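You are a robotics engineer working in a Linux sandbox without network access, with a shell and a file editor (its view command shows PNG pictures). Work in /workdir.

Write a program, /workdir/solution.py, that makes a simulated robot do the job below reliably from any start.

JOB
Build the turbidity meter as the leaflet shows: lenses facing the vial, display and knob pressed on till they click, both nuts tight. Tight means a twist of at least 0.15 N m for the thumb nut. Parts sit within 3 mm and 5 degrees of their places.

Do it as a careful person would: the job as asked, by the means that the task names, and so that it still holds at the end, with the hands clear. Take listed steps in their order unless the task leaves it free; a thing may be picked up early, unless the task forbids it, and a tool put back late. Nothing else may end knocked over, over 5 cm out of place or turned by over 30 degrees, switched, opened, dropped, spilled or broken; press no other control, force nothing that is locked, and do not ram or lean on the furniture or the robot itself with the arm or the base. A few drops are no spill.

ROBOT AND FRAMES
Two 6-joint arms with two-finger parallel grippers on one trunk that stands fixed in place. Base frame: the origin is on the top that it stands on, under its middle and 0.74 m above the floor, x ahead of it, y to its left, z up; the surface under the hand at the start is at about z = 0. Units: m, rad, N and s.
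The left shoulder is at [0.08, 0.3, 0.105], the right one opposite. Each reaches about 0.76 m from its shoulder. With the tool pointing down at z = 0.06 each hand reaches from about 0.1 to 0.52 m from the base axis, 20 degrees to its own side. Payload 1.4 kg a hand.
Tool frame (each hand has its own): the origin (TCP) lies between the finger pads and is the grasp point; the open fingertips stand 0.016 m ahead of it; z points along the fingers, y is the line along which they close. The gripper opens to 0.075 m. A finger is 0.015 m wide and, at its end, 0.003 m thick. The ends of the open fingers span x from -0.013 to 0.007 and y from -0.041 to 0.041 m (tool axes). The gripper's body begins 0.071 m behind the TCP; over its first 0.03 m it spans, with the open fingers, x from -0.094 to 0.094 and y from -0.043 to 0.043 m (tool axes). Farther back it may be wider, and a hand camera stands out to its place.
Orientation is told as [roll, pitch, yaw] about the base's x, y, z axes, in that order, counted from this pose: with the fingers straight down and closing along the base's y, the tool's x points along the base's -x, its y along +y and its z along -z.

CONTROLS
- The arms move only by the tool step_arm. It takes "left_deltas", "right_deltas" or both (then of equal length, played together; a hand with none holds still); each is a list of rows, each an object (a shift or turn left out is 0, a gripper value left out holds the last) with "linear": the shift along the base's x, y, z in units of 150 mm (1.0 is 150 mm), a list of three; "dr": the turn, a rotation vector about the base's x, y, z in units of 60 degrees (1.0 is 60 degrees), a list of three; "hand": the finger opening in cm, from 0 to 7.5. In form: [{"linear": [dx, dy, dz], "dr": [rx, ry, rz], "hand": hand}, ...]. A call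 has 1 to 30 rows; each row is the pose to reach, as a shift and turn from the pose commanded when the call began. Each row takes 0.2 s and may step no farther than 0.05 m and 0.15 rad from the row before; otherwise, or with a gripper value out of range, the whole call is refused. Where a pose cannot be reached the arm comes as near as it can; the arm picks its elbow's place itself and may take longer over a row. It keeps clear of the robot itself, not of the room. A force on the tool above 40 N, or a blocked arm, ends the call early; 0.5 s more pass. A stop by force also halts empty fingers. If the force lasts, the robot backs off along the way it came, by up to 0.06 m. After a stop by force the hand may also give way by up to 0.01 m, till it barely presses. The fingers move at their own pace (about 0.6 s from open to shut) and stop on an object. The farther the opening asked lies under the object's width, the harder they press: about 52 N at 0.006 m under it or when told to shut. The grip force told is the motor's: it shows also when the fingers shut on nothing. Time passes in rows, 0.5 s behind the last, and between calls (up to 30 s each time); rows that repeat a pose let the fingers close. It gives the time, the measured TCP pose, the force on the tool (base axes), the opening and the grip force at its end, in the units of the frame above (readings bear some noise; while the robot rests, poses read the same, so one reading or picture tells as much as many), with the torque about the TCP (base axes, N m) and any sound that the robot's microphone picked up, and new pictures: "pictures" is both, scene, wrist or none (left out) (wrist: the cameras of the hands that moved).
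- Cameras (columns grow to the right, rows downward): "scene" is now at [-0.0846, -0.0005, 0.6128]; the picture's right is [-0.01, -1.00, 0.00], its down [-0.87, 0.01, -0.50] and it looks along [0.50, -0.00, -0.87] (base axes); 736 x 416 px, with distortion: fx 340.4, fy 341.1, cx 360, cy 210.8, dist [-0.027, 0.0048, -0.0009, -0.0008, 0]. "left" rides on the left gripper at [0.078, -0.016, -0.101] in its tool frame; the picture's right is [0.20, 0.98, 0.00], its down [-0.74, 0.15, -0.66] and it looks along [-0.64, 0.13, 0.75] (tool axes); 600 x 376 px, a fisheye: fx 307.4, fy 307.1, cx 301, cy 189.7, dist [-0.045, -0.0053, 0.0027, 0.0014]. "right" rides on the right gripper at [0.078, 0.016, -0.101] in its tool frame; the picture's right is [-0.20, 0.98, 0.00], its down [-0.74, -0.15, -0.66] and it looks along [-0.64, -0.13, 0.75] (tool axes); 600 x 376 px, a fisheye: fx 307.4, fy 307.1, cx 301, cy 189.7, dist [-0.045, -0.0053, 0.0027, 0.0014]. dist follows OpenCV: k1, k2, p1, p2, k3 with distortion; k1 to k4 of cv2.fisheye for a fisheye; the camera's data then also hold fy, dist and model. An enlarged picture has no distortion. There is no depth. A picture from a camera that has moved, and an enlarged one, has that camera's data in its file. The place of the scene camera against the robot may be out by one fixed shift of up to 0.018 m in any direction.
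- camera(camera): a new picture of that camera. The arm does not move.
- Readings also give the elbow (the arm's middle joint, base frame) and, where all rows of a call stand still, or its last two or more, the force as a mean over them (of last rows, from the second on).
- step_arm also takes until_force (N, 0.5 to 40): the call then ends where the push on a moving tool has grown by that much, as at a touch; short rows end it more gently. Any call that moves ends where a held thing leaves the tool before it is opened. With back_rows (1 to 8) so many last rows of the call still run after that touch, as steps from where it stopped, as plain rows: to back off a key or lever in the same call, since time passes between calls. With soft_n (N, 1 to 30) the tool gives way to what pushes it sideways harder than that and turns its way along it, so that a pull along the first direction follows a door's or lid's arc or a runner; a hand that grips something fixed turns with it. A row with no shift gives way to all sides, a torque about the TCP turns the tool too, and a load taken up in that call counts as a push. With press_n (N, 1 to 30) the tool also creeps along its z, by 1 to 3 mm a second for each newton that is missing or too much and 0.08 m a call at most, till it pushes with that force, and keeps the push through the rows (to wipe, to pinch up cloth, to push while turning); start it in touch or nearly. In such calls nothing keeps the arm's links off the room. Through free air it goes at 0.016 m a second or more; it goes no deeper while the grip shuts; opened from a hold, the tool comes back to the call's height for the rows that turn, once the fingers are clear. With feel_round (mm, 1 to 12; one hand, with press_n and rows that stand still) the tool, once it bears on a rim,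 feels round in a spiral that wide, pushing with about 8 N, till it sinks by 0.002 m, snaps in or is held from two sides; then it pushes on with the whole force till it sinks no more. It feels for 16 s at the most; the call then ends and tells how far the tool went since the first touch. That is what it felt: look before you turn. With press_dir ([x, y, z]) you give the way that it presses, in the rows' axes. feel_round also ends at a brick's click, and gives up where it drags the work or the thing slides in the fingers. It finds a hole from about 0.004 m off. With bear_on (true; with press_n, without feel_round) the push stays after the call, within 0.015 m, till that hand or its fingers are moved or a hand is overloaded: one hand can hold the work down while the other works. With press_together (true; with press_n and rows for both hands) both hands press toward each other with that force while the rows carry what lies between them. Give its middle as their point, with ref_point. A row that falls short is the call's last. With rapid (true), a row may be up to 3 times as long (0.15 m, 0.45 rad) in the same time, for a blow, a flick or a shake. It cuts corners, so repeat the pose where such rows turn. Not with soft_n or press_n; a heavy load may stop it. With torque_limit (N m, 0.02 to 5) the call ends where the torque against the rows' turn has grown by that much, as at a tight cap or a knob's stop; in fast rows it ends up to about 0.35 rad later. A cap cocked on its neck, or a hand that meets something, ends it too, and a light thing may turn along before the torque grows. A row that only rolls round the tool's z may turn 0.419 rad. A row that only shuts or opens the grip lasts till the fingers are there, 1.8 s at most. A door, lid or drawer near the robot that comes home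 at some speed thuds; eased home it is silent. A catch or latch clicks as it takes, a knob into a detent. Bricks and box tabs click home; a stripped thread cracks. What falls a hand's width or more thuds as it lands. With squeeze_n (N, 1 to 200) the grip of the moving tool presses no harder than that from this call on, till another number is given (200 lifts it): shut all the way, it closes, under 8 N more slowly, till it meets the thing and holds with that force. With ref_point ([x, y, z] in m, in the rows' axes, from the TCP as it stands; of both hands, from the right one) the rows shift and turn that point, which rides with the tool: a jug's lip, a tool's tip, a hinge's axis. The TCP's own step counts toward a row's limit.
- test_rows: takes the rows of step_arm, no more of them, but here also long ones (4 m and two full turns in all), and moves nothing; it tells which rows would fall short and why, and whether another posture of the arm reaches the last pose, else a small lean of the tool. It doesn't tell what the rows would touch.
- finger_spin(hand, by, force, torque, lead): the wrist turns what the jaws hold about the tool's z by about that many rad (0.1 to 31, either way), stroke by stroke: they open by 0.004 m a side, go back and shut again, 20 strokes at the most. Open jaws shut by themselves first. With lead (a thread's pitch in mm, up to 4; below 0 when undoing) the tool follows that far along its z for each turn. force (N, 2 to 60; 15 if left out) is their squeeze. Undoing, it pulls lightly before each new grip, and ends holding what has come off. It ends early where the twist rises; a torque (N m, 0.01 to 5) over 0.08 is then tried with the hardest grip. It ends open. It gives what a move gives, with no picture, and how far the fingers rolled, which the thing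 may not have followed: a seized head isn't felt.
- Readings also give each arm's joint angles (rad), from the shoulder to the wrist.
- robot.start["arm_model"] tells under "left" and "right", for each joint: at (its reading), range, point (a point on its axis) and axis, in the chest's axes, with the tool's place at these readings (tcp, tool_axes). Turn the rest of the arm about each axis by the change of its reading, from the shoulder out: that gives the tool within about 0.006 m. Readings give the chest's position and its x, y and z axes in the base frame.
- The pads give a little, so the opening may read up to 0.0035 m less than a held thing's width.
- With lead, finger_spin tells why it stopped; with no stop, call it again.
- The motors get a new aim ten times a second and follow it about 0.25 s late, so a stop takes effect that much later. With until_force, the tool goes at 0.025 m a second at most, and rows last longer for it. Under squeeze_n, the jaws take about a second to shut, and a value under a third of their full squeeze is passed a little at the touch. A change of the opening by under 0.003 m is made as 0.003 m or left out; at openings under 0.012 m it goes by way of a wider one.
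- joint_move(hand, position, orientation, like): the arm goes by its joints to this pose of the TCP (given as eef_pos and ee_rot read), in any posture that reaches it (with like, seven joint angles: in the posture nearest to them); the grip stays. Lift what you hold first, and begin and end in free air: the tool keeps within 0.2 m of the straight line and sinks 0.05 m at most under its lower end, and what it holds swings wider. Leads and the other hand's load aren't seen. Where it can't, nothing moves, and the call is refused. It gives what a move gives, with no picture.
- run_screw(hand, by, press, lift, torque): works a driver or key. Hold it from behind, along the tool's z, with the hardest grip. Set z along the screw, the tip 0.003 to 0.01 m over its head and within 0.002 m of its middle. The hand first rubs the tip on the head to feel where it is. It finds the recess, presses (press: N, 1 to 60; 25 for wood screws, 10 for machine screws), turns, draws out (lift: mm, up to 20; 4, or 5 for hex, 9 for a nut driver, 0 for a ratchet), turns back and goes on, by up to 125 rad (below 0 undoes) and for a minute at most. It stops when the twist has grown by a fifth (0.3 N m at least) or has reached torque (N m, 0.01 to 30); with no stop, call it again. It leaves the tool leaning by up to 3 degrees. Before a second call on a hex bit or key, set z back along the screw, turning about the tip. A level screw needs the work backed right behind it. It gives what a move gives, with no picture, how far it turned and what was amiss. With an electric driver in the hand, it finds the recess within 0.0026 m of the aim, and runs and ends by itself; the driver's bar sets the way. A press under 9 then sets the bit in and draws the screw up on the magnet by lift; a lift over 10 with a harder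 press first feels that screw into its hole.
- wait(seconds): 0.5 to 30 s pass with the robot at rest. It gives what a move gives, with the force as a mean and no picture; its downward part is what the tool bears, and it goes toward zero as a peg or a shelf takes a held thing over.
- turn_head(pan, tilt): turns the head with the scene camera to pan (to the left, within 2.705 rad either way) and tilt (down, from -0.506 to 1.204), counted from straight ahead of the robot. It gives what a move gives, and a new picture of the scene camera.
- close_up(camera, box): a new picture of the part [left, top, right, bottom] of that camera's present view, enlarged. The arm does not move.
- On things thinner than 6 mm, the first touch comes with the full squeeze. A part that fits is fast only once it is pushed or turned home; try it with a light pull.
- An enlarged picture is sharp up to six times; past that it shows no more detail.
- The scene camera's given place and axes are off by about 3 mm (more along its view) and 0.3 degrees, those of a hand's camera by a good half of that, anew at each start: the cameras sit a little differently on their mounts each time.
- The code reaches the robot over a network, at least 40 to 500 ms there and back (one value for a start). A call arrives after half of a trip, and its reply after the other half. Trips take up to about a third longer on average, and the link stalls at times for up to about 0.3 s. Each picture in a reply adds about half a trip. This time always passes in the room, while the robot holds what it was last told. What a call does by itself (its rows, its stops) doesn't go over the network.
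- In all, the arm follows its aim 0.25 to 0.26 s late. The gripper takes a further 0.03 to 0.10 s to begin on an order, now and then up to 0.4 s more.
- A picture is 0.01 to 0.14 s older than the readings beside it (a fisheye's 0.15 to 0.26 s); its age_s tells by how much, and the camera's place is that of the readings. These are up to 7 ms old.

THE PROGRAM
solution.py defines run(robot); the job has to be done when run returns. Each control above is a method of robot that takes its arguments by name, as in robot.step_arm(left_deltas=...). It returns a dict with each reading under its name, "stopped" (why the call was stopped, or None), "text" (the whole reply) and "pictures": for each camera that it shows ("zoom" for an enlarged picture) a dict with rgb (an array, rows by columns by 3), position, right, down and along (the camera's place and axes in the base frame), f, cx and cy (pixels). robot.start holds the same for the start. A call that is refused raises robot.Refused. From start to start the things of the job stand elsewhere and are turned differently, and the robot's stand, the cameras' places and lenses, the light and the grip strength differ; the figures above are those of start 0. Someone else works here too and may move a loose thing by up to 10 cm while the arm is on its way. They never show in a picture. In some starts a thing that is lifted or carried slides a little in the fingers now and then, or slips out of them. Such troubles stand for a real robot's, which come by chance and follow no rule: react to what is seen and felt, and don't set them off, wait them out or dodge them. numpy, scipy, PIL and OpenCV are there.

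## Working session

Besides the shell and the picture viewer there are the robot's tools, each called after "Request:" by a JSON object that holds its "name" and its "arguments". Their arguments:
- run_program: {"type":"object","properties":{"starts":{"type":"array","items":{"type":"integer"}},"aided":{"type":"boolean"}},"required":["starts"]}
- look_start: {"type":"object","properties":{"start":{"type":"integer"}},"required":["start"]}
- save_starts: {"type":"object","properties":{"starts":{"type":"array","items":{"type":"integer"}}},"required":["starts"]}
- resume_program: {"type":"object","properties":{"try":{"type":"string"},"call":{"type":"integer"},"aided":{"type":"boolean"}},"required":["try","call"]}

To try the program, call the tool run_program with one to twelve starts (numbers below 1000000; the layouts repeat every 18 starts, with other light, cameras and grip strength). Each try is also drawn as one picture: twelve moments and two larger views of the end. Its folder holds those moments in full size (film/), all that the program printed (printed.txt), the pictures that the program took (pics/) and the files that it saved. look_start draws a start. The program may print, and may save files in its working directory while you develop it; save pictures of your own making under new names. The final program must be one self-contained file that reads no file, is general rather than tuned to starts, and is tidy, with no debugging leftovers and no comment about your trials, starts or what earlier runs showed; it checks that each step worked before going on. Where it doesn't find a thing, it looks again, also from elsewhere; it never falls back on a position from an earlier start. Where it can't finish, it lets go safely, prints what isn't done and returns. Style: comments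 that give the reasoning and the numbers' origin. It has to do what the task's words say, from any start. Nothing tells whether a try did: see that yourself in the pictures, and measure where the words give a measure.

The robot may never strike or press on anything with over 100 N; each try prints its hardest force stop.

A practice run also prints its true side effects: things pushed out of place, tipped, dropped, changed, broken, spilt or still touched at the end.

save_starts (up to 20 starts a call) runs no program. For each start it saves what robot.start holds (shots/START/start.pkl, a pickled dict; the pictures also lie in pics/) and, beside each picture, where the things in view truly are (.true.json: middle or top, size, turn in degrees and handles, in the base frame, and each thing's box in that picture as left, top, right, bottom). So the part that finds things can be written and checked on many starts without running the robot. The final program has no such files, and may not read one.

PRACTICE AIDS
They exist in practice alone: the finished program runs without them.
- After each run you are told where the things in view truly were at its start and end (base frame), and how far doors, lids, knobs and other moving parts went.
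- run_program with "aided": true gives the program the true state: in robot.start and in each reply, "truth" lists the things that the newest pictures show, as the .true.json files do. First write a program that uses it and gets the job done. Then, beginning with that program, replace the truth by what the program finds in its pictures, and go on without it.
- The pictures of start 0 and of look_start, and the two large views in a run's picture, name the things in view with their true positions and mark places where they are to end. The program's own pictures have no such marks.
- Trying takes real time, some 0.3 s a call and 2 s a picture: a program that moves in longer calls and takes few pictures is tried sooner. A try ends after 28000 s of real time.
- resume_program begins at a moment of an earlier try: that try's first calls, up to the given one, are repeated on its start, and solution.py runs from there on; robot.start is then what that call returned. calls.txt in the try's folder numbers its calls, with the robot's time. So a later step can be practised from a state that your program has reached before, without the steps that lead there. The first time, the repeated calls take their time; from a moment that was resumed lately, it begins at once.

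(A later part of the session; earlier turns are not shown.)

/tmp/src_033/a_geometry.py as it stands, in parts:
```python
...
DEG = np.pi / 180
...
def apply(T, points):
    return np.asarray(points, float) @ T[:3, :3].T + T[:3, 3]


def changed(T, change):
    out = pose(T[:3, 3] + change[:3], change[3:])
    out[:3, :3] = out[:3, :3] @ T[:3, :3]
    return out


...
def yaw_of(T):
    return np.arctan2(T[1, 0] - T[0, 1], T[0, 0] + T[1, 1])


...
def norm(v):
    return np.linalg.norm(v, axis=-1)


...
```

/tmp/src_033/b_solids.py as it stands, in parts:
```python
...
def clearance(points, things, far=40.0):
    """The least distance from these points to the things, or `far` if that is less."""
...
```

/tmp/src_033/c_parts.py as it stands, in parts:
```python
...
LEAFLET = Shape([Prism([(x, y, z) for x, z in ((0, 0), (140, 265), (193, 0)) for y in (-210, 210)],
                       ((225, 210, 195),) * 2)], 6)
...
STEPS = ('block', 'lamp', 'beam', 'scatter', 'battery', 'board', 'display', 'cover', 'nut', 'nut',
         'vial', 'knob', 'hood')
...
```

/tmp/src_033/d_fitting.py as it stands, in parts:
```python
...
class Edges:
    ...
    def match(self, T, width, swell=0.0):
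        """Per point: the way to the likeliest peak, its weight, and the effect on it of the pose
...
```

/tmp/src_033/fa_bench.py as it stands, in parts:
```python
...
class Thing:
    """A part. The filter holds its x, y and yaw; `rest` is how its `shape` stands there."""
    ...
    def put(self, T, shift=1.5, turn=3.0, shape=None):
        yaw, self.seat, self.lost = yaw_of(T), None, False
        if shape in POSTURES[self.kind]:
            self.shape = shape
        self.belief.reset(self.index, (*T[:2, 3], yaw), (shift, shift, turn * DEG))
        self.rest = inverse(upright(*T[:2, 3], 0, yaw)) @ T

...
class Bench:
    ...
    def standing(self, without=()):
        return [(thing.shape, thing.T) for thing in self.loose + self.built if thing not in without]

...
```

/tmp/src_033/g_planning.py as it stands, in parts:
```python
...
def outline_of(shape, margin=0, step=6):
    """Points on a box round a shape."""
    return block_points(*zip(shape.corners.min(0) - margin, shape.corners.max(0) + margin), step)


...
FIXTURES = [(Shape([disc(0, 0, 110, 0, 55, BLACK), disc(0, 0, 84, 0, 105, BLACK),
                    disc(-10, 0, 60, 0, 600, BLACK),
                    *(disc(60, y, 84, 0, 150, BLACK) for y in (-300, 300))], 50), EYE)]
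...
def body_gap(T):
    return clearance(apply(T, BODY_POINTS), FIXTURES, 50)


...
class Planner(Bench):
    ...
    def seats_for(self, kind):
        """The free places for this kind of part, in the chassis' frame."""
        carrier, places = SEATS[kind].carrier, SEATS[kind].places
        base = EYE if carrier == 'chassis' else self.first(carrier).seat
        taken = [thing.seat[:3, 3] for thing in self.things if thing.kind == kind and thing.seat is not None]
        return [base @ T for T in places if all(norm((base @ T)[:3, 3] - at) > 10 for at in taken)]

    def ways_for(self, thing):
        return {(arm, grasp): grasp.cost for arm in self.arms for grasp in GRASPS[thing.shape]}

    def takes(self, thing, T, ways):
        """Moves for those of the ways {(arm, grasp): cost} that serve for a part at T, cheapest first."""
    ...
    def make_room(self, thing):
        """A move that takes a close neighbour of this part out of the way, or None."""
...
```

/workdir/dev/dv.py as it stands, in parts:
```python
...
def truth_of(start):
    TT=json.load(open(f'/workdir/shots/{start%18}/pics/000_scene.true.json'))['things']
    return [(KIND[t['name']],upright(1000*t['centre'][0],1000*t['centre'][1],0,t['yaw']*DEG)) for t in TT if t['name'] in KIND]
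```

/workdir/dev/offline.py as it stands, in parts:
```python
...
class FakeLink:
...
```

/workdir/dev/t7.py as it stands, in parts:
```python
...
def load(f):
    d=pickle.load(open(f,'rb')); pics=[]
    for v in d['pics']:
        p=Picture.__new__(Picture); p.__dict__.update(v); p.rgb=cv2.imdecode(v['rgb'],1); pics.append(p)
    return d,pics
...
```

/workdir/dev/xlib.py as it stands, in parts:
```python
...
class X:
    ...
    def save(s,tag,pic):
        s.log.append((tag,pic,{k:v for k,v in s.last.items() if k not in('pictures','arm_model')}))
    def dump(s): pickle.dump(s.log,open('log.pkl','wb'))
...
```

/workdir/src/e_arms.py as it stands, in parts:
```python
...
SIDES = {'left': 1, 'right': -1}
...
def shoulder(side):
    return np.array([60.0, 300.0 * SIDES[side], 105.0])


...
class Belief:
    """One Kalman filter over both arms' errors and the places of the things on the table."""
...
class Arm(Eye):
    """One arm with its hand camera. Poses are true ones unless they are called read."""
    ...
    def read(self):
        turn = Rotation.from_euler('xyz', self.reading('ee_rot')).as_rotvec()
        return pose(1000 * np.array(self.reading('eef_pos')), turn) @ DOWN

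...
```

Request:
{"name": "run_program", "arguments": {"starts": [37,38,40,41,42,43,44,45,46,47,48,49]}}

```text
start 37: the program ran to its end; ended at 1471 s after 799 calls; force stops 0; side effects: none; picture: runs/034_start37/film.png
truly, at the start (base frame, m): meter chassis middle [0.169, 0.059, 0.032], turned -173.0 degrees; optics block middle [0.212, 0.246, 0.01], turned -148.0 degrees; lamp card middle [0.354, 0.188, 0.017], turned -86.0 degrees; beam sensor card middle [0.398, 0.205, 0.017], turned -110.0 degrees; scatter sensor card middle [0.279, 0.274, 0.017], turned -119.0 degrees; main board middle [0.314, -0.284, 0.025], turned -171.0 degrees; battery pack middle [0.215, -0.079, 0.011], turned -67.0 degrees; meter cover middle [0.448, 0.053, 0.023], turned -100.0 degrees; measuring vial middle [0.152, 0.143, 0.031], turned 38.0 degrees; light hood middle [0.525, 0.27, 0.017], turned -16.0 degrees; display module middle [0.323, -0.061, 0.007], turned 41.0 degrees; thumb nut middle [0.287, -0.203, 0.009], turned -1.0 degrees; thumb nut middle [0.36, -0.182, 0.009], turned 111.0 degrees; reading knob middle [0.349, 0.02, 0.009], turned -155.0 degrees; knurled rotor nut middle [0.37, -0.455, 0.007], turned 90.0 degrees; rotor plate middle [0.28, -0.47, 0.004], turned -95.0 degrees
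truly, at the end (base frame, m): meter chassis middle [0.168, 0.058, 0.032], turned -173.0 degrees; main board middle [0.15, 0.056, 0.037], turned -173.0 degrees; meter cover middle [0.168, 0.057, 0.035], turned -173.0 degrees; light hood middle [0.214, 0.069, 0.068], turned -155.0 degrees; display module middle [0.16, 0.057, 0.04], turned -173.0 degrees; thumb nut middle [0.078, 0.048, 0.06], turned -98.0 degrees; thumb nut middle [0.259, 0.069, 0.06], turned -163.0 degrees; reading knob middle [0.131, 0.053, 0.061], turned -88.0 degrees; pump rotor middle [0.275, -0.56, 0.016], turned -84.0 degrees; rotor plate middle [0.28, -0.47, 0.004], turned -95.0 degrees
display: the display is not where it was
The meter is built.

start 38: the program ran to its end; ended at 1373 s after 625 calls; force stops 0; side effects: none; picture: runs/034_start38/film.png
truly, at the start (base frame, m): meter chassis middle [0.252, -0.018, 0.032], turned 22.0 degrees; optics block middle [0.173, 0.249, 0.01], turned 110.0 degrees; lamp card middle [0.36, 0.083, 0.017], turned -115.0 degrees; beam sensor card middle [0.333, 0.127, 0.017], turned -113.0 degrees; scatter sensor card middle [0.354, 0.217, 0.017], turned -108.0 degrees; main board middle [0.245, -0.477, 0.025], turned -4.0 degrees; battery pack middle [0.362, -0.189, 0.011], turned 2.0 degrees; meter cover middle [0.44, -0.002, 0.023], turned -97.0 degrees; measuring vial middle [0.178, 0.116, 0.031], turned -26.0 degrees; light hood middle [0.452, 0.206, 0.017], turned -105.0 degrees; display module middle [0.44, -0.267, 0.007], turned 66.0 degrees; thumb nut middle [0.227, -0.149, 0.009], turned 134.0 degrees; thumb nut middle [0.46, -0.21, 0.009], turned -141.0 degrees; reading knob middle [0.271, -0.184, 0.009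], turned 101.0 degrees; knurled rotor nut middle [0.37, -0.555, 0.007], turned 90.0 degrees; rotor plate middle [0.28, -0.57, 0.004], turned -95.0 degrees
truly, at the end (base frame, m): meter chassis middle [0.253, -0.019, 0.032], turned 23.0 degrees; main board middle [0.27, -0.012, 0.037], turned 23.0 degrees; meter cover middle [0.255, -0.019, 0.035], turned 23.0 degrees; light hood middle [0.213, -0.044, 0.068], turned -177.0 degrees; display module middle [0.261, -0.016, 0.04], turned 23.0 degrees; thumb nut middle [0.169, -0.054, 0.06], turned 79.0 degrees; thumb nut middle [0.337, 0.016, 0.06], turned 64.0 degrees; reading knob middle [0.288, -0.004, 0.061], turned -115.0 degrees; pump rotor middle [0.275, -0.66, 0.016], turned -84.0 degrees; rotor plate middle [0.28, -0.57, 0.004], turned -95.0 degrees; nylon roller middle [0.36, -0.68, 0.009], turned -90.0 degrees; nylon roller middle [0.36, -0.62, 0.009], turned -90.0 degrees; knurled rotor nut middle [0.37, -0.555, 0.007], turned 90.0 degrees
The meter is built.

start 40: the program ran to its end; ended at 610 s after 335 calls; force stops 0; side effects: none; picture: runs/034_start40/film.png
truly, at the start (base frame, m): meter chassis middle [0.243, 0.356, 0.032], turned -105.0 degrees; optics block middle [0.125, 0.185, 0.01], turned 169.0 degrees; lamp card middle [0.406, 0.222, 0.017], turned -109.0 degrees; beam sensor card middle [0.367, 0.169, 0.017], turned -67.0 degrees; scatter sensor card middle [0.493, 0.272, 0.017], turned -48.0 degrees; main board middle [0.127, -0.014, 0.025], turned 0.0 degrees; battery pack middle [0.309, 0.145, 0.011], turned -8.0 degrees; meter cover middle [0.375, -0.024, 0.023], turned -93.0 degrees; measuring vial middle [0.209, 0.217, 0.031], turned -168.0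 degrees; light hood middle [0.46, 0.165, 0.017], turned 102.0 degrees; display module middle [0.401, -0.166, 0.007], turned -73.0 degrees; thumb nut middle [0.263, 0.031, 0.009], turned -134.0 degrees; thumb nut middle [0.241, -0.21, 0.009], turned -151.0 degrees; reading knob middle [0.197, -0.108, 0.009], turned -144.0 degrees; knurled rotor nut middle [0.37, -0.455, 0.007], turned 90.0 degrees; rotor plate middle [0.28, -0.47, 0.004], turned -95.0 degrees
truly, at the end (base frame, m): meter chassis middle [0.243, 0.356, 0.032], turned -105.0 degrees; optics block middle [0.059, 0.237, 0.01], turned 164.0 degrees; lamp card middle [0.406, 0.222, 0.017], turned -109.0 degrees; beam sensor card middle [0.367, 0.169, 0.017], turned -67.0 degrees; scatter sensor card middle [0.493, 0.272, 0.017], turned -48.0 degrees; main board middle [0.127, -0.014, 0.025], turned 0.0 degrees; battery pack middle [0.309, 0.145, 0.011], turned -8.0 degrees; meter cover middle [0.375, -0.024, 0.023], turned -93.0 degrees; measuring vial middle [0.209, 0.217, 0.031], turned -168.0 degrees; light hood middle [0.46, 0.165, 0.017], turned 102.0 degrees; display module middle [0.401, -0.166, 0.007], turned -73.0 degrees; thumb nut middle [0.263, 0.031, 0.009], turned -134.0 degrees; thumb nut middle [0.241, -0.21, 0.009], turned -151.0 degrees; reading knob middle [0.197, -0.108, 0.009], turned -144.0 degrees; pump rotor middle [0.275, -0.56, 0.016], turned -84.0 degrees; rotor plate middle [0.28, -0.47, 0.004], turned -95.0 degrees
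block: the block is not where it was
block: no hand can take the block to its seat
block: no hand can take the block to its seat
block: the block is not where it was
block: the block is not where it was
block: the block is not where it was
block: the block is nowhere to be seen
Stopped: the block could not be built in
Not built in: block, lamp, beam, scatter, battery, board, display, cover, nut, nut, vial, knob, hood.

start 41: the program ran to its end; ended at 1339 s after 790 calls; force stops 0; side effects: none; picture: runs/034_start41/film.png
truly, at the start (base frame, m): meter chassis middle [0.192, 0.017, 0.032], turned -169.0 degrees; optics block middle [0.188, 0.254, 0.01], turned 16.0 degrees; lamp card middle [0.378, 0.191, 0.017], turned -66.0 degrees; beam sensor card middle [0.44, 0.209, 0.017], turned -94.0 degrees; scatter sensor card middle [0.49, 0.191, 0.017], turned -70.0 degrees; main board middle [0.374, -0.236, 0.025], turned 177.0 degrees; battery pack middle [0.28, -0.338, 0.011], turned 142.0 degrees; meter cover middle [0.405, 0.05, 0.023], turned -90.0 degrees; measuring vial middle [0.144, 0.128, 0.031], turned -16.0 degrees; light hood middle [0.31, 0.247, 0.017], turned 106.0 degrees; display module middle [0.306, 0.154, 0.007], turned 15.0 degrees; thumb nut middle [0.342, -0.041, 0.009], turned 52.0 degrees; thumb nut middle [0.392, -0.141, 0.009], turned 19.0 degrees; reading knob middle [0.481, -0.037, 0.009], turned 174.0 degrees; knurled rotor nut middle [0.37, -0.455, 0.007], turned 90.0 degrees; rotor plate middle [0.28, -0.47, 0.004], turned -95.0 degrees
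truly, at the end (base frame, m): meter chassis middle [0.191, 0.019, 0.032], turned -171.0 degrees; meter cover middle [0.191, 0.019, 0.035], turned -172.0 degrees; light hood middle [0.237, 0.032, 0.068], turned -170.0 degrees; display module middle [0.182, 0.017, 0.04], turned -172.0 degrees; thumb nut middle [0.101, 0.005, 0.06], turned -94.0 degrees; thumb nut middle [0.28, 0.033, 0.06], turned 85.0 degrees; reading knob middle [0.153, 0.013, 0.061], turned 103.0 degrees; pump rotor middle [0.275, -0.56, 0.016], turned -84.0 degrees; rotor plate middle [0.28, -0.47, 0.004], turned -95.0 degrees; nylon roller middle [0.36, -0.58, 0.009], turned -90.0 degrees
The meter is built.

start 42: the program ran to its end; ended at 1340 s after 756 calls; force stops 0; side effects: none; picture: runs/034_start42/film.png
truly, at the start (base frame, m): meter chassis middle [0.316, 0.04, 0.032], turned -84.0 degrees; optics block middle [0.211, 0.176, 0.01], turned 38.0 degrees; lamp card middle [0.401, 0.212, 0.017], turned -46.0 degrees; beam sensor card middle [0.448, 0.238, 0.017], turned -102.0 degrees; scatter sensor card middle [0.388, 0.312, 0.017], turned -64.0 degrees; main board middle [0.312, -0.221, 0.025], turned 65.0 degrees; battery pack middle [0.401, 0.056, 0.011], turned -129.0 degrees; meter cover middle [0.194, 0.001, 0.023], turned 102.0 degrees; measuring vial middle [0.242, 0.404, 0.031], turned -126.0 degrees; light hood middle [0.281, 0.273, 0.017], turned 57.0 degrees; display module middle [0.387, -0.237, 0.007], turned 22.0 degrees; thumb nut middle [0.092, -0.064, 0.009], turned 167.0 degrees; thumb nut middle [0.166, -0.243, 0.009], turned 14.0 degrees; reading knob middle [0.342, -0.149, 0.009], turned -135.0 degrees; knurled rotor nut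 middle [0.37, -0.455, 0.007], turned 90.0 degrees; rotor plate middle [0.28, -0.47, 0.004], turned -95.0 degrees
truly, at the end (base frame, m): meter chassis middle [0.315, 0.04, 0.032], turned -84.0 degrees; main board middle [0.316, 0.022, 0.037], turned -84.0 degrees; meter cover middle [0.315, 0.04, 0.035], turned -85.0 degrees; light hood middle [0.306, 0.087, 0.068], turned -128.0 degrees; display module middle [0.315, 0.032, 0.04], turned -84.0 degrees; thumb nut middle [0.306, 0.13, 0.06], turned 80.0 degrees; thumb nut middle [0.324, -0.051, 0.06], turned -109.0 degrees; reading knob middle [0.318, 0.002, 0.061], turned 99.0 degrees; pump rotor middle [0.275, -0.56, 0.016], turned -84.0 degrees; rotor plate middle [0.28, -0.47, 0.004], turned -95.0 degrees
block: the block is not where it was
The meter is built.

start 43: the program ran to its end; ended at 1220 s after 648 calls; force stops 0; side effects: none; picture: runs/034_start43/film.png
truly, at the start (base frame, m): meter chassis middle [0.299, 0.175, 0.032], turned -89.0 degrees; optics block middle [0.482, 0.443, 0.01], turned -107.0 degrees; lamp card middle [0.235, 0.316, 0.017], turned -50.0 degrees; beam sensor card middle [0.241, 0.262, 0.017], turned -91.0 degrees; scatter sensor card middle [0.274, 0.318, 0.017], turned -116.0 degrees; main board middle [0.377, -0.119, 0.025], turned 97.0 degrees; battery pack middle [0.476, 0.161, 0.011], turned 161.0 degrees; meter cover middle [0.405, 0.154, 0.023], turned -93.0 degrees; measuring vial middle [0.369, 0.464, 0.031], turned 134.0 degrees; light hood middle [0.446, 0.308, 0.017], turned 159.0 degrees; display module middle [0.197, 0.202, 0.007], turned 169.0 degrees; thumb nut middle [0.142, 0.038, 0.009], turned 146.0 degrees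; thumb nut middle [0.226, 0.046, 0.009], turned 76.0 degrees; reading knob middle [0.333, 0.007, 0.009], turned -180.0 degrees; knurled rotor nut middle [0.37, -0.355, 0.007], turned 90.0 degrees; nylon roller middle [0.42, -0.42, 0.009], turned -90.0 degrees
truly, at the end (base frame, m): meter chassis middle [0.297, 0.176, 0.032], turned -90.0 degrees; main board middle [0.297, 0.157, 0.037], turned -90.0 degrees; meter cover middle [0.296, 0.175, 0.035], turned -90.0 degrees; light hood middle [0.291, 0.223, 0.068], turned 54.0 degrees; display module middle [0.297, 0.167, 0.04], turned -90.0 degrees; thumb nut middle [0.297, 0.085, 0.06], turned 137.0 degrees; thumb nut middle [0.297, 0.267, 0.06], turned 87.0 degrees; reading knob middle [0.297, 0.138, 0.061], turned -89.0 degrees; rotor guard middle [0.29, -0.865, 0.012], turned 90.0 degrees; pump rotor middle [0.275, -0.46, 0.016], turned -84.0 degrees
The meter is built.

start 44: the program ran to its end; ended at 1173 s after 626 calls; force stops 0; side effects: none; picture: runs/034_start44/film.png
truly, at the start (base frame, m): meter chassis middle [0.201, -0.05, 0.032], turned 162.0 degrees; optics block middle [0.267, 0.132, 0.01], turned 166.0 degrees; lamp card middle [0.475, 0.135, 0.017], turned -76.0 degrees; beam sensor card middle [0.377, 0.275, 0.017], turned -88.0 degrees; scatter sensor card middle [0.23, 0.192, 0.017], turned -56.0 degrees; main board middle [0.368, -0.294, 0.025], turned 154.0 degrees; battery pack middle [0.36, 0.147, 0.011], turned -64.0 degrees; meter cover middle [0.388, 0.006, 0.023], turned -100.0 degrees; measuring vial middle [0.292, 0.301, 0.031], turned -11.0 degrees; light hood middle [0.259, 0.378, 0.017], turned 137.0 degrees; display module middle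 [0.169, 0.076, 0.007], turned -9.0 degrees; thumb nut middle [0.283, 0.061, 0.009], turned 139.0 degrees; thumb nut middle [0.433, -0.147, 0.009], turned 131.0 degrees; reading knob middle [0.303, -0.171, 0.009], turned 5.0 degrees; knurled rotor nut middle [0.37, -0.455, 0.007], turned 90.0 degrees; rotor plate middle [0.28, -0.47, 0.004], turned -95.0 degrees
truly, at the end (base frame, m): meter chassis middle [0.2, -0.049, 0.032], turned 162.0 degrees; main board middle [0.182, -0.043, 0.037], turned 162.0 degrees; meter cover middle [0.199, -0.048, 0.035], turned 162.0 degrees; light hood middle [0.247, -0.057, 0.068], turned -26.0 degrees; display module middle [0.192, -0.046, 0.04], turned 163.0 degrees; thumb nut middle [0.113, -0.021, 0.06], turned 82.0 degrees; thumb nut middle [0.287, -0.076, 0.06], turned -148.0 degrees; reading knob middle [0.164, -0.037, 0.061], turned 68.0 degrees; pump rotor middle [0.275, -0.56, 0.016], turned -84.0 degrees; rotor plate middle [0.28, -0.47, 0.004], turned -95.0 degrees; nylon roller middle [0.36, -0.58, 0.009], turned -90.0 degrees; nylon roller middle [0.36, -0.52, 0.009], turned -90.0 degrees
The meter is built.

start 45: the program ran to its end; ended at 1528 s after 742 calls; force stops 0; side effects: none; picture: runs/034_start45/film.png
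truly, at the start (base frame, m): meter chassis middle [0.157, 0.082, 0.032], turned -175.0 degrees; optics block middle [0.229, 0.311, 0.01], turned 65.0 degrees; lamp card middle [0.235, 0.235, 0.017], turned -47.0 degrees; beam sensor card middle [0.311, 0.188, 0.017], turned -101.0 degrees; scatter sensor card middle [0.243, 0.197, 0.017], turned -78.0 degrees; main board middle [0.318, 0.111, 0.025], turned -92.0 degrees; battery pack middle [0.413, -0.309, 0.011], turned -159.0 degrees; meter cover middle [0.357, -0.061, 0.023], turned -93.0 degrees; measuring vial middle [0.395, 0.145, 0.031], turned 89.0 degrees; light hood middle [0.421, 0.244, 0.017], turned 125.0 degrees; display module middle [0.213, -0.096, 0.007], turned -28.0 degrees; thumb nut middle [0.411, -0.213, 0.009], turned -91.0 degrees; thumb nut middle [0.523, -0.195, 0.009], turned -151.0 degrees; reading knob middle [0.247, 0.015, 0.009], turned 97.0 degrees; knurled rotor nut middle [0.37, -0.455, 0.007], turned 90.0 degrees; rotor plate middle [0.28, -0.47, 0.004], turned -95.0 degrees
truly, at the end (base frame, m): meter chassis middle [0.159, 0.074, 0.032], turned -180.0 degrees; main board middle [0.141, 0.074, 0.037], turned -180.0 degrees; meter cover middle [0.159, 0.074, 0.035], turned -180.0 degrees; light hood middle [0.207, 0.081, 0.068], turned 128.0 degrees; display module middle [0.151, 0.074, 0.04], turned -180.0 degrees; thumb nut middle [0.068, 0.074, 0.06], turned -32.0 degrees; thumb nut middle [0.25, 0.075, 0.06], turned 66.0 degrees; reading knob middle [0.121, 0.074, 0.061], turned 117.0 degrees; pump rotor middle [0.275, -0.56, 0.016], turned -84.0 degrees; rotor plate middle [0.28, -0.47, 0.004], turned -95.0 degrees
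The meter is built.

start 46: the program ran to its end; ended at 1355 s after 885 calls; force stops 0; side effects: none; picture: runs/034_start46/film.png
truly, at the start (base frame, m): meter chassis middle [0.169, -0.074, 0.032], turned 3.0 degrees; optics block middle [0.117, 0.032, 0.01], turned 27.0 degrees; lamp card middle [0.233, 0.156, 0.017], turned -53.0 degrees; beam sensor card middle [0.335, 0.15, 0.017], turned -73.0 degrees; scatter sensor card middle [0.206, 0.213, 0.017], turned -89.0 degrees; main board middle [0.312, -0.214, 0.025], turned -29.0 degrees; battery pack middle [0.266, 0.21, 0.011], turned 102.0 degrees; meter cover middle [0.358, -0.02, 0.023], turned -99.0 degrees; measuring vial middle [0.412, 0.137, 0.031], turned 51.0 degrees; light hood middle [0.267, 0.102, 0.017], turned 115.0 degrees; display module middle [0.274, -0.289, 0.007], turned 154.0 degrees; thumb nut middle [0.211, -0.287, 0.009], turned 168.0 degrees; thumb nut middle [0.204, -0.368, 0.009], turned 52.0 degrees; reading knob middle [0.127, -0.257, 0.009], turned 72.0 degrees; knurled rotor nut middle [0.32, -0.505, 0.007], turned 90.0 degrees; meter leaflet middle [0.572, -0.084, 0.133], turned -91.0 degrees
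truly, at the end (base frame, m): meter chassis middle [0.169, -0.075, 0.032], turned 3.0 degrees; main board middle [0.187, -0.074, 0.037], turned 3.0 degrees; meter cover middle [0.169, -0.075, 0.035], turned 3.0 degrees; measuring vial middle [0.121, -0.084, 0.046], turned 3.0 degrees; light hood middle [0.121, -0.084, 0.068], turned 159.0 degrees; display module middle [0.177, -0.074, 0.04], turned 3.0 degrees; thumb nut middle [0.26, -0.07, 0.06], turned 135.0 degrees; thumb nut middle [0.078, -0.08, 0.06], turned 73.0 degrees; reading knob middle [0.207, -0.073, 0.061], turned 95.0 degrees; pump rotor middle [0.225, -0.61, 0.016], turned -84.0 degrees; rotor plate middle [0.23, -0.52, 0.004], turned -95.0 degrees; nylon roller middle [0.31, -0.63, 0.009], turned -90.0 degrees; nylon roller middle [0.31, -0.57, 0.009], turned -90.0 degrees; knurled rotor nut middle [0.32, -0.505, 0.007], turned 90.0 degrees; nylon roller middle [0.37, -0.63, 0.009], turned -90.0 degrees; nylon roller middle [0.37, -0.57, 0.009], turned -90.0 degrees
knob: the right arm was stopped on its way: out of reach
hood: the hood is not where it was
The meter is built.

start 47: the program ran to its end; ended at 1408 s after 778 calls; force stops 0; side effects: none; picture: runs/034_start47/film.png
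truly, at the start (base frame, m): meter chassis middle [0.193, -0.039, 0.032], turned -155.0 degrees; optics block middle [0.09, 0.114, 0.01], turned 59.0 degrees; lamp card middle [0.255, 0.069, 0.017], turned -66.0 degrees; beam sensor card middle [0.354, 0.001, 0.017], turned -133.0 degrees; scatter sensor card middle [0.403, 0.104, 0.017], turned -82.0 degrees; main board middle [0.145, -0.213, 0.025], turned -69.0 degrees; battery pack middle [0.289, -0.163, 0.011], turned -1.0 degrees; meter cover middle [0.397, -0.178, 0.023], turned -92.0 degrees; measuring vial middle [0.293, 0.119, 0.031], turned -143.0 degrees; light hood middle [0.475, -0.156, 0.017], turned 161.0 degrees; display module middle [0.32, -0.282, 0.007], turned -15.0 degrees; thumb nut middle [0.462, -0.264, 0.009], turned -79.0 degrees; thumb nut middle [0.24, -0.229, 0.009], turned 90.0 degrees; reading knob middle [0.133, -0.5, 0.009], turned 51.0 degrees; meter leaflet middle [0.619, -0.15, 0.133], turned -90.0 degrees; knurled rotor nut middle [0.37, -0.655, 0.007], turned 90.0 degrees
truly, at the end (base frame, m): meter chassis middle [0.193, -0.039, 0.032], turned -154.0 degrees; main board middle [0.176, -0.046, 0.037], turned -154.0 degrees; meter cover middle [0.193, -0.039, 0.035], turned -155.0 degrees; measuring vial middle [0.234, -0.013, 0.046], turned -175.0 degrees; light hood middle [0.234, -0.013, 0.068], turned 58.0 degrees; display module middle [0.185, -0.042, 0.04], turned -155.0 degrees; thumb nut middle [0.275, 0.001, 0.06], turned 86.0 degrees; thumb nut middle [0.111, -0.078, 0.06], turned -163.0 degrees; reading knob middle [0.159, -0.055, 0.061], turned -103.0 degrees; rotor plate middle [0.28, -0.67, 0.004], turned -95.0 degrees; pump rotor middle [0.275, -0.76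, 0.016], turned -84.0 degrees; nylon roller middle [0.36, -0.72, 0.009], turned -90.0 degrees
battery: the battery is not where it was
cover: the chassis is not where it was
The meter is built.

start 48: the program ran to its end; ended at 1262 s after 762 calls; force stops 0; side effects: none; picture: runs/034_start48/film.png
truly, at the start (base frame, m): meter chassis middle [0.238, 0.07, 0.032], turned 17.0 degrees; optics block middle [0.177, -0.053, 0.01], turned 169.0 degrees; lamp card middle [0.41, 0.003, 0.017], turned -113.0 degrees; beam sensor card middle [0.405, 0.108, 0.017], turned -107.0 degrees; scatter sensor card middle [0.287, 0.186, 0.017], turned -58.0 degrees; main board middle [0.214, -0.245, 0.025], turned 64.0 degrees; battery pack middle [0.266, -0.09, 0.011], turned -179.0 degrees; meter cover middle [0.378, -0.17, 0.023], turned -85.0 degrees; measuring vial middle [0.224, 0.209, 0.031], turned 8.0 degrees; light hood middle [0.286, 0.295, 0.017], turned 158.0 degrees; display module middle [0.272, -0.389, 0.007], turned 164.0 degrees; thumb nut middle [0.467, -0.261, 0.009], turned 15.0 degrees; thumb nut middle [0.518, -0.281, 0.009], turned -147.0 degrees; reading knob middle [0.075, -0.052, 0.009], turned -145.0 degrees; knurled rotor nut middle [0.37, -0.555, 0.007], turned 90.0 degrees; meter leaflet middle [0.568, 0.032, 0.133], turned -91.0 degrees
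truly, at the end (base frame, m): meter chassis middle [0.237, 0.07, 0.032], turned 17.0 degrees; main board middle [0.254, 0.075, 0.037], turned 17.0 degrees; meter cover middle [0.237, 0.069, 0.035], turned 17.0 degrees; light hood middle [0.194, 0.05, 0.068], turned 57.0 degrees; display module middle [0.245, 0.072, 0.04], turned 17.0 degrees; thumb nut middle [0.15, 0.043, 0.06], turned 53.0 degrees; thumb nut middle [0.324, 0.096, 0.06], turned -127.0 degrees; reading knob middle [0.273, 0.081, 0.061], turned -47.0 degrees; pump rotor middle [0.275, -0.66, 0.016], turned -84.0 degrees; rotor plate middle [0.28, -0.57, 0.004], turned -95.0 degrees; nylon roller middle [0.36, -0.68, 0.009], turned -90.0 degrees
beam: the beam cannot be brought home as it is held
cover: the cover is not where it was
The meter is built.

start 49: the program ran to its end; ended at 1284 s after 660 calls; force stops 0; side effects: none; picture: runs/034_start49/film.png
truly, at the start (base frame, m): meter chassis middle [0.275, 0.079, 0.032], turned -8.0 degrees; optics block middle [0.245, 0.362, 0.01], turned -139.0 degrees; lamp card middle [0.365, 0.173, 0.017], turned -65.0 degrees; beam sensor card middle [0.424, 0.266, 0.017], turned -115.0 degrees; scatter sensor card middle [0.31, 0.237, 0.017], turned -71.0 degrees; main board middle [0.388, -0.295, 0.025], turned 56.0 degrees; battery pack middle [0.182, -0.102, 0.011], turned 168.0 degrees; meter cover middle [0.451, 0.029, 0.023], turned 80.0 degrees; measuring vial middle [0.325, 0.162, 0.031], turned -75.0 degrees; light hood middle [0.445, 0.176, 0.017], turned -103.0 degrees; display module middle [0.187, -0.251, 0.007], turned -76.0 degrees; thumb nut middle [0.403, -0.141, 0.009], turned 18.0 degrees; thumb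 nut middle [0.353, -0.099, 0.009], turned -74.0 degrees; reading knob middle [0.47, -0.239, 0.009], turned -147.0 degrees; knurled rotor nut middle [0.37, -0.455, 0.007], turned 90.0 degrees; rotor plate middle [0.28, -0.47, 0.004], turned -95.0 degrees
truly, at the end (base frame, m): meter chassis middle [0.274, 0.079, 0.032], turned -9.0 degrees; main board middle [0.292, 0.076, 0.037], turned -8.0 degrees; meter cover middle [0.273, 0.079, 0.035], turned -9.0 degrees; light hood middle [0.225, 0.081, 0.068], turned 124.0 degrees; display module middle [0.282, 0.077, 0.04], turned -8.0 degrees; thumb nut middle [0.184, 0.092, 0.06], turned -136.0 degrees; thumb nut middle [0.364, 0.066, 0.06], turned -142.0 degrees; reading knob middle [0.311, 0.073, 0.061], turned 85.0 degrees; pump rotor middle [0.275, -0.56, 0.016], turned -84.0 degrees; rotor plate middle [0.28, -0.47, 0.004], turned -95.0 degrees; nylon roller middle [0.36, -0.58, 0.009], turned -90.0 degrees; nylon roller middle [0.36, -0.52, 0.009], turned -90.0 degrees
The meter is built.
```

View /workdir/runs/034_start40/film.png

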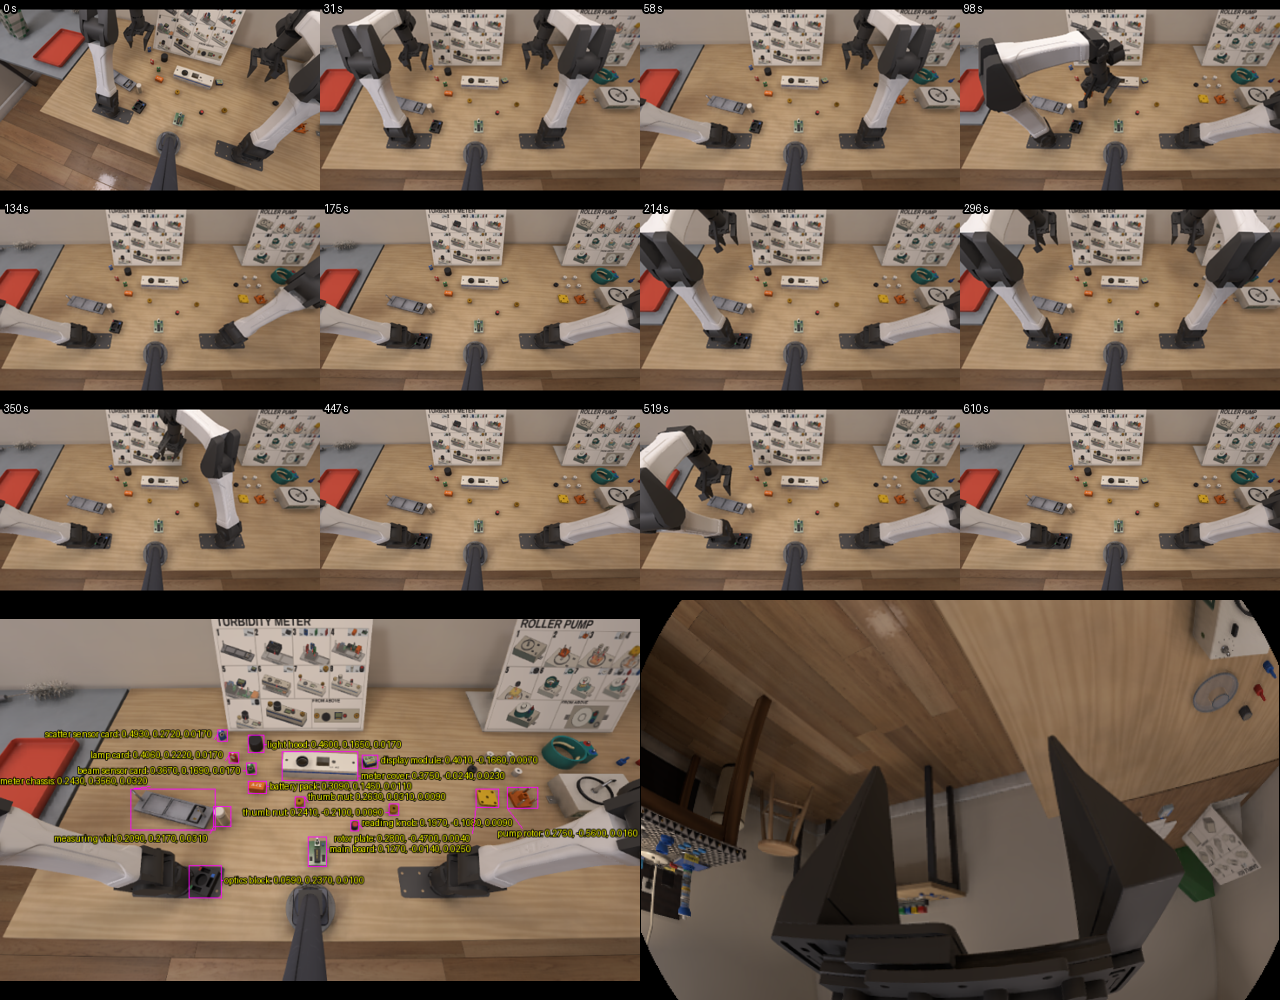

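```bash
cd /workdir; awk '{print $1,$2,$4}' runs/034_start40/calls.txt | sed -n 15,130p | awk '{printf "%s:%s:%s ", $1,int($2),substr($3,1,5)}'; echo; ls runs/034_start40/pics | grep -v json | grep -v zoom | tr '\n' ' '
```

```text
15:31:close 16:32:close 17:32:close 18:33:close 19:33:close 20:35:close 21:36:close 22:38:close 23:42:close 24:45:close 25:48:close 26:49:close 27:50:close 28:50:close 29:57:step_ 30:59:step_ 31:66:step_ 32:67:step_ 33:67:camer 34:70:close 35:71:close 36:72:close 37:73:close 38:73:close 39:74:close 40:75:close 41:82:step_ 42:85:step_ 43:86:camer 44:86:camer 45:90:close 46:91:close 47:92:close 48:92:close 49:93:close 50:94:close 51:95:close 52:97:step_ 53:98:camer 54:98:camer 55:102:close 56:104:step_ 57:105:camer 58:112:step_ 59:115:step_ 60:122:step_ 61:125:step_ 62:125:camer 63:133:step_ 64:136:step_ 65:136:camer 66:138:test_ 67:139:test_ 68:139:test_ 69:139:test_ 70:140:test_ 71:141:test_ 72:141:test_ 73:148:step_ 74:153:step_ 75:153:camer 76:155:step_ 77:156:step_ 78:157:step_ 79:157:close 80:160:step_ 81:167:step_ 82:171:step_ 83:171:camer 84:174:close 85:174:camer 86:177:close 87:178:camer 88:181:close 89:182:close 90:182:close 91:183:close 92:184:close 93:185:close 94:185:close 95:192:step_ 96:199:step_ 97:199:camer 98:202:close 99:203:close 100:203:close 101:204:close 102:205:close 103:206:close 104:206:close 105:213:step_ 106:217:step_ 107:217:camer 108:218:camer 109:221:close 110:222:close 111:222:close 112:223:close 113:224:close 114:224:close 115:227:step_ 116:227:camer 117:228:camer 118:231:close 119:232:close 120:232:close 121:233:close 122:234:close 123:234:close 124:242:step_ 125:246:step_ 126:246:test_ 127:253:step_ 128:258:step_ 129:258:camer 130:260:step_ 
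000_left.png 000_right.png 000_scene.png 001_scene.png 002_scene.png 042_scene.png 054_left.png 055_left.png 066_left.png 067_left.png 071_left.png 078_right.png 082_scene.png 093_left.png 103_scene.png 105_scene.png 107_scene.png 118_scene.png 129_left.png 130_left.png 139_left.png 140_left.png 154_left.png 162_scene.png 173_scene.png 184_left.png 185_left.png 198_right.png 207_scene.png 218_scene.png 228_left.png 229_left.png 243_right.png 251_scene.png 261_scene.png 271_left.png 272_left.png 280_left.png 281_left.png 290_left.png 291_left.png 298_left.png 299_left.png 309_left.png 310_left.png 322_right.png 323_right.png 332_right.png 333_right.png 342_right.png 343_right.png 353_right.png 354_right.png 363_right.png 364_right.png 
```

```bash
cd /workdir/dev; sed -n 30,80p offline.py; ls; cat mc*.py 2>/dev/null | head -60
```

```text
build.sh
calan.py
calan2.py
calan3.py
calfit.py
ck.py
dsum.sh
dv.py
e1.py
e2.py
e3.py
e4.py
e5.py
e6.py
e7.py
e8.py
e9.py
ed.py
ffit.py
ffit2.py
final.sh
hand.py
leaf.py
leaflets.pkl
mfit.py
offline.py
only.py
pal.py
plantest.py
rect.py
refit.py
resume.txt
sheet.py
show.py
slid.py
sum.sh
t1.py
t2.py
t3.py
t4.py
t5.py
t6.py
t7.py
t8.py
t9.py
tail.py
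why.py
widetest.py
xlib.py
```

```bash
cd /workdir; python3 - <<'EOF'
from PIL import Image
import glob
d='runs/034_start40/pics/'
fs=[d+f for f in ('093_left.png','103_scene.png','104_zoom.png','106_zoom.png')]
ims=[Image.open(f).convert('RGB') for f in fs]
ims[1]=ims[1].crop((120,230,400,388)).resize((736,416),Image.LANCZOS)
W=Image.new('RGB',(1472,832))
for i,im in enumerate(ims): W.paste(im.point(lambda v:int(255*(v/255)**0.7)),(736*(i%2),416*(i//2)))
W.save('/tmp/s.png')
EOF
```

```text
(no output)
```

View /tmp/s.png

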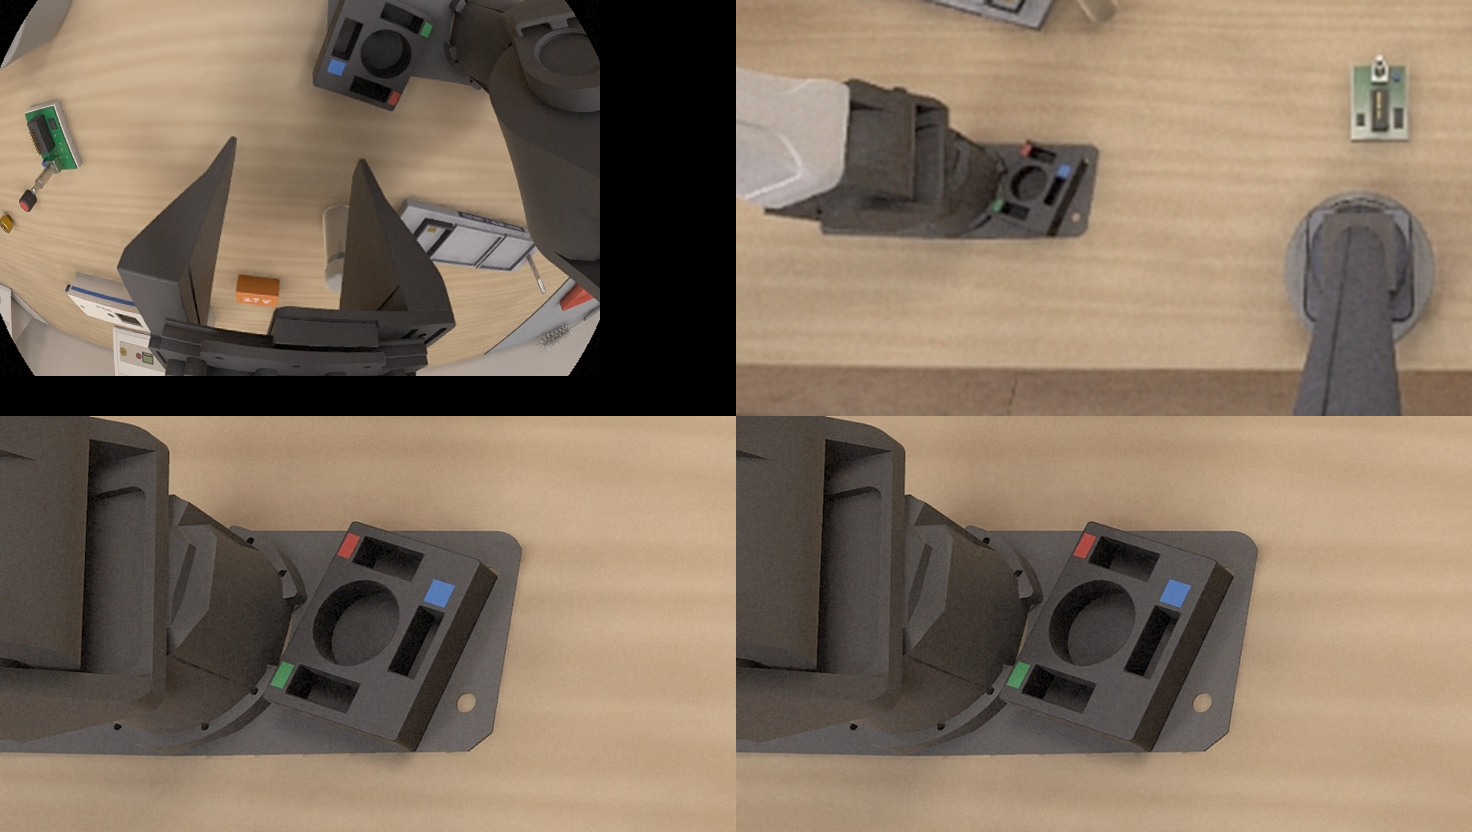

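```bash
cd /workdir/dev; cat plantest.py widetest.py | head -70; python3 - <<'EOF'
# the person's moves seen in the development logs
import glob,re,numpy as np
for f in sorted(glob.glob('/workdir/runs/0[23]*/log.txt')):
    L=open(f).read().split('\n'); last={}
    for i,l in enumerate(L):
        m=re.match(r'\s+CONFIRM (\w+) \w+ (?:posture \d )?\[\s*(\S+)\s+(\S+)\s*\] (\S+) (\S+) $',l)
        if m:
            k=m.group(1); p=np.array([float(m.group(2)),float(m.group(3))])
            if last.get('_')==k and k in last and k!='nut': print(f.split('/')[3],k,last[k].round(),p.round(),round(np.linalg.norm(p-last[k]))); last['_']=None
            last[k]=p
        m=re.match(r'TROUBLE the (\w+) is not where',l)
        if m: last['_']=m.group(1)
EOF
```

```text
from offline import *
L=pickle.load(open('/workdir/dev/leaflets.pkl','rb'))
for s in map(int,sys.argv[1:]):
    b=bench(s,Planner); b.clutter=[(LEAFLET,L[s])]; out=[]; t0=time.process_time()
    for k in STEPS:
        for n in range(4):
            c=[t for t in b.loose if t.kind==k]
            if not c: out.append(k+':unseen'); break
            m=cheapest([m for m in map(b.plan,c) if m])
            if m is None:
                t=c[0]; ways=list(itertools.product(b.arms,grasps_of(k)))
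                out.append(f"{k}:NONE(pick {len(b.takes(t,t.T,ways))})"); t.seat=b.seats_for(k)[0]; break
            d=f"{k}:{m.arm.side[0]}{m.grasp.pitch or ''}/{m.cost:.0f}"
            if m.seat is not None:
                m.thing.seat=m.seat
                if m.cost>2.5: out.append(d)
                break
            out.append(d+'>'); m.thing.put(m.spot)
    print(s,b.chassis.T[:2,3],round(yaw_of(b.chassis.T)/DEG),f'{time.process_time()-t0:.0f}s',' '.join(out),flush=True)
from dv import *
class E0:
    def __init__(s,d): s.tool=EYE; s.d=d
    def photo(s): return Picture(s.d,camera_pose(s.d))
def proposals(chart,kind):
    shape=SHAPES[kind]; step=float(np.clip(shape.reach/9,2,6)); out=[]
    n=1 if kind in ROUND else int(np.pi*shape.reach/(1.8*step))+1
    for x in (110,290,470):
        for y in np.arange(-450,451,180):
            out+=chart.matches(chart.picture,shape,[pose((x,y,0))@upright(yaw=a)@pose(-shape.middle*[1,1,0]) for a in np.arange(n)*np.pi/n],95,step)
    out.sort(key=lambda m:-m[0]); keep=[]
    for m in out[:60]:
        if all(norm(m[1][:2,3]-k[1][:2,3])>0.5*shape.reach+8 for k in keep): keep.append(m)
    return keep
for s in map(int,sys.argv[1:]):
    st=pickle.load(open(f'/workdir/shots/{s}/start.pkl','rb')); t=time.process_time()
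    chart=Chart(E0(st['pictures']['scene']),np.array([280.,0,0])); line=f'{s:2d} '
    truth=truth_of(s)
    for kind in SHAPES:
        P=proposals(chart,kind); ts=[T for k,T in truth if k==kind]
        ok=[any(norm(m[1][:2,3]-T[:2,3])<32 for T in ts) for m in P]
        r=[i for i,o in enumerate(ok) if o][:len(ts)]; wrong=[m[0] for m,o in zip(P,ok) if not o]
        line+=f"{kind[:3]} {'/'.join(f'{P[i][0]*100:.0f}'+('' if i<len(ts) else f'#{i}') for i in r) or '--'}|{wrong[0]*100:.0f} "
    print(line,f'{time.process_time()-t:.0f}s',flush=True)
030_start1 battery [220. -86.] [164. -57.] 63
030_start15 block [140. 117.] [142. 114.] 4
030_start7 display [413. -34.] [413. -33.] 2
030_start7 display [413. -33.] [ 160. -118.] 267
031_start6 knob [ 336. -162.] [ 351. -165.] 15
031_start9 hood [410. -31.] [428.  45.] 79
032_start14 battery [ 554. -424.] [372. -42.] 423
032_start16 display [ 247. -146.] [ 243. -216.] 70
032_start16 hood [478. 150.] [475. 149.] 3
032_start16 hood [475. 149.] [516. 148.] 41
```

```bash
cd /workdir/dev; cat >> offline.py <<'EOF'
def bench(start,cls=Job):
    b=cls.__new__(cls); b.link=FakeLink(start); b.belief=Belief(); b.arms=[Arm(b.link,b.belief,s) for s in SIDES]
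    b.chassis=Thing(b.belief,'chassis',None); b.things=[b.chassis]+[Thing(b.belief,k,b.chassis) for k in STEPS]; b.done=[b.chassis]
    b.clutter=[(LEAFLET,pickle.load(open('/workdir/dev/leaflets.pkl','rb'))[start%18])]
    for k,T in truth_of(start): next(t for t in b.things if t.kind==k and t.lost).put(T)
    return b
EOF
cat > mc.py <<'EOF'
from offline import *
rng=np.random.default_rng(int(sys.argv[1])); bad=[]; n=0
for s in map(int,sys.argv[2:]):
    b=bench(s)
    for th in b.things[1:]:
        if not th.lost:
            T0=th.T; others=b.standing([th]); k=0
            for _ in range(200):
                a=rng.uniform(0,2*np.pi); T=changed(T0,np.r_[rng.uniform(50,100)*np.array([np.cos(a),np.sin(a)]),0,0,0,rng.uniform(-.3,.3)])
                pts=apply(T,outline_of(th.shape))
                if clearance(pts,others+b.clutter)<8 or clearance(pts,FIXTURES)<0.01 or not 100<norm(T[:2,3])<max(560,norm(T0[:2,3])): continue
                th.put(T); n+=1; k+=1
                picks=list(itertools.islice(b.takes(th,T,b.ways_for(th)),40)); gap=max([body_gap(T@m.grasp.T) for m in picks],default=-1)
                if gap<20 and (picks or not b.make_room(th)):
                    bad.append((s,th.kind,T,gap)); print(s,th.kind,T[:2,3].round(),round(yaw_of(T)/DEG),'gap',round(gap),'foot',round(min(norm((T[:3,3]-shoulder(x))[:2]) for x in SIDES)),'mast',round(norm(T[:2,3])),flush=True)
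                if k==8: break
        th.seat=b.seats_for(th.kind)[0]; th.lost=False
print(n,len(bad),sum(g<0 for *_,g in bad)); pickle.dump(bad,open(f'/tmp/bad{sys.argv[1]}.pkl','wb'))
EOF
(time python3 mc.py 0 0 1 2 3 4 5 6 7 8 > /tmp/mc0.txt 2>&1 &  python3 mc.py 1 9 10 11 12 13 14 15 16 17 > /tmp/mc1.txt 2>&1; wait); cat /tmp/mc0.txt /tmp/mc1.txt | cut -c1-90 | tail -70
```

```text
1 block [139. 237.] -155 gap 16 foot 101 mast 275
1 block [122. 228.] -148 gap 14 foot 95 mast 259
1 block [150. 255.] -160 gap -1 foot 100 mast 296
2 block [117. 230.] 106 gap 18 foot 90 mast 259
2 block [111. 221.] 109 gap 15 foot 94 mast 248
4 block [ 34. 187.] 169 gap 13 foot 116 mast 190
4 block [141. 275.] 177 gap -1 foot 85 mast 309
6 nut [ 121. -301.] 15 gap 11 foot 61 mast 324
7 beam [144. 266.] -86 gap 20 foot 91 mast 302
7 display [177. 291.] 177 gap 19 foot 117 mast 341
7 display [149. 253.] 166 gap 19 foot 101 mast 294
936 11 2
926 0 0
real	6m40.038s
user	6m37.229s
sys	0m0.124s
```

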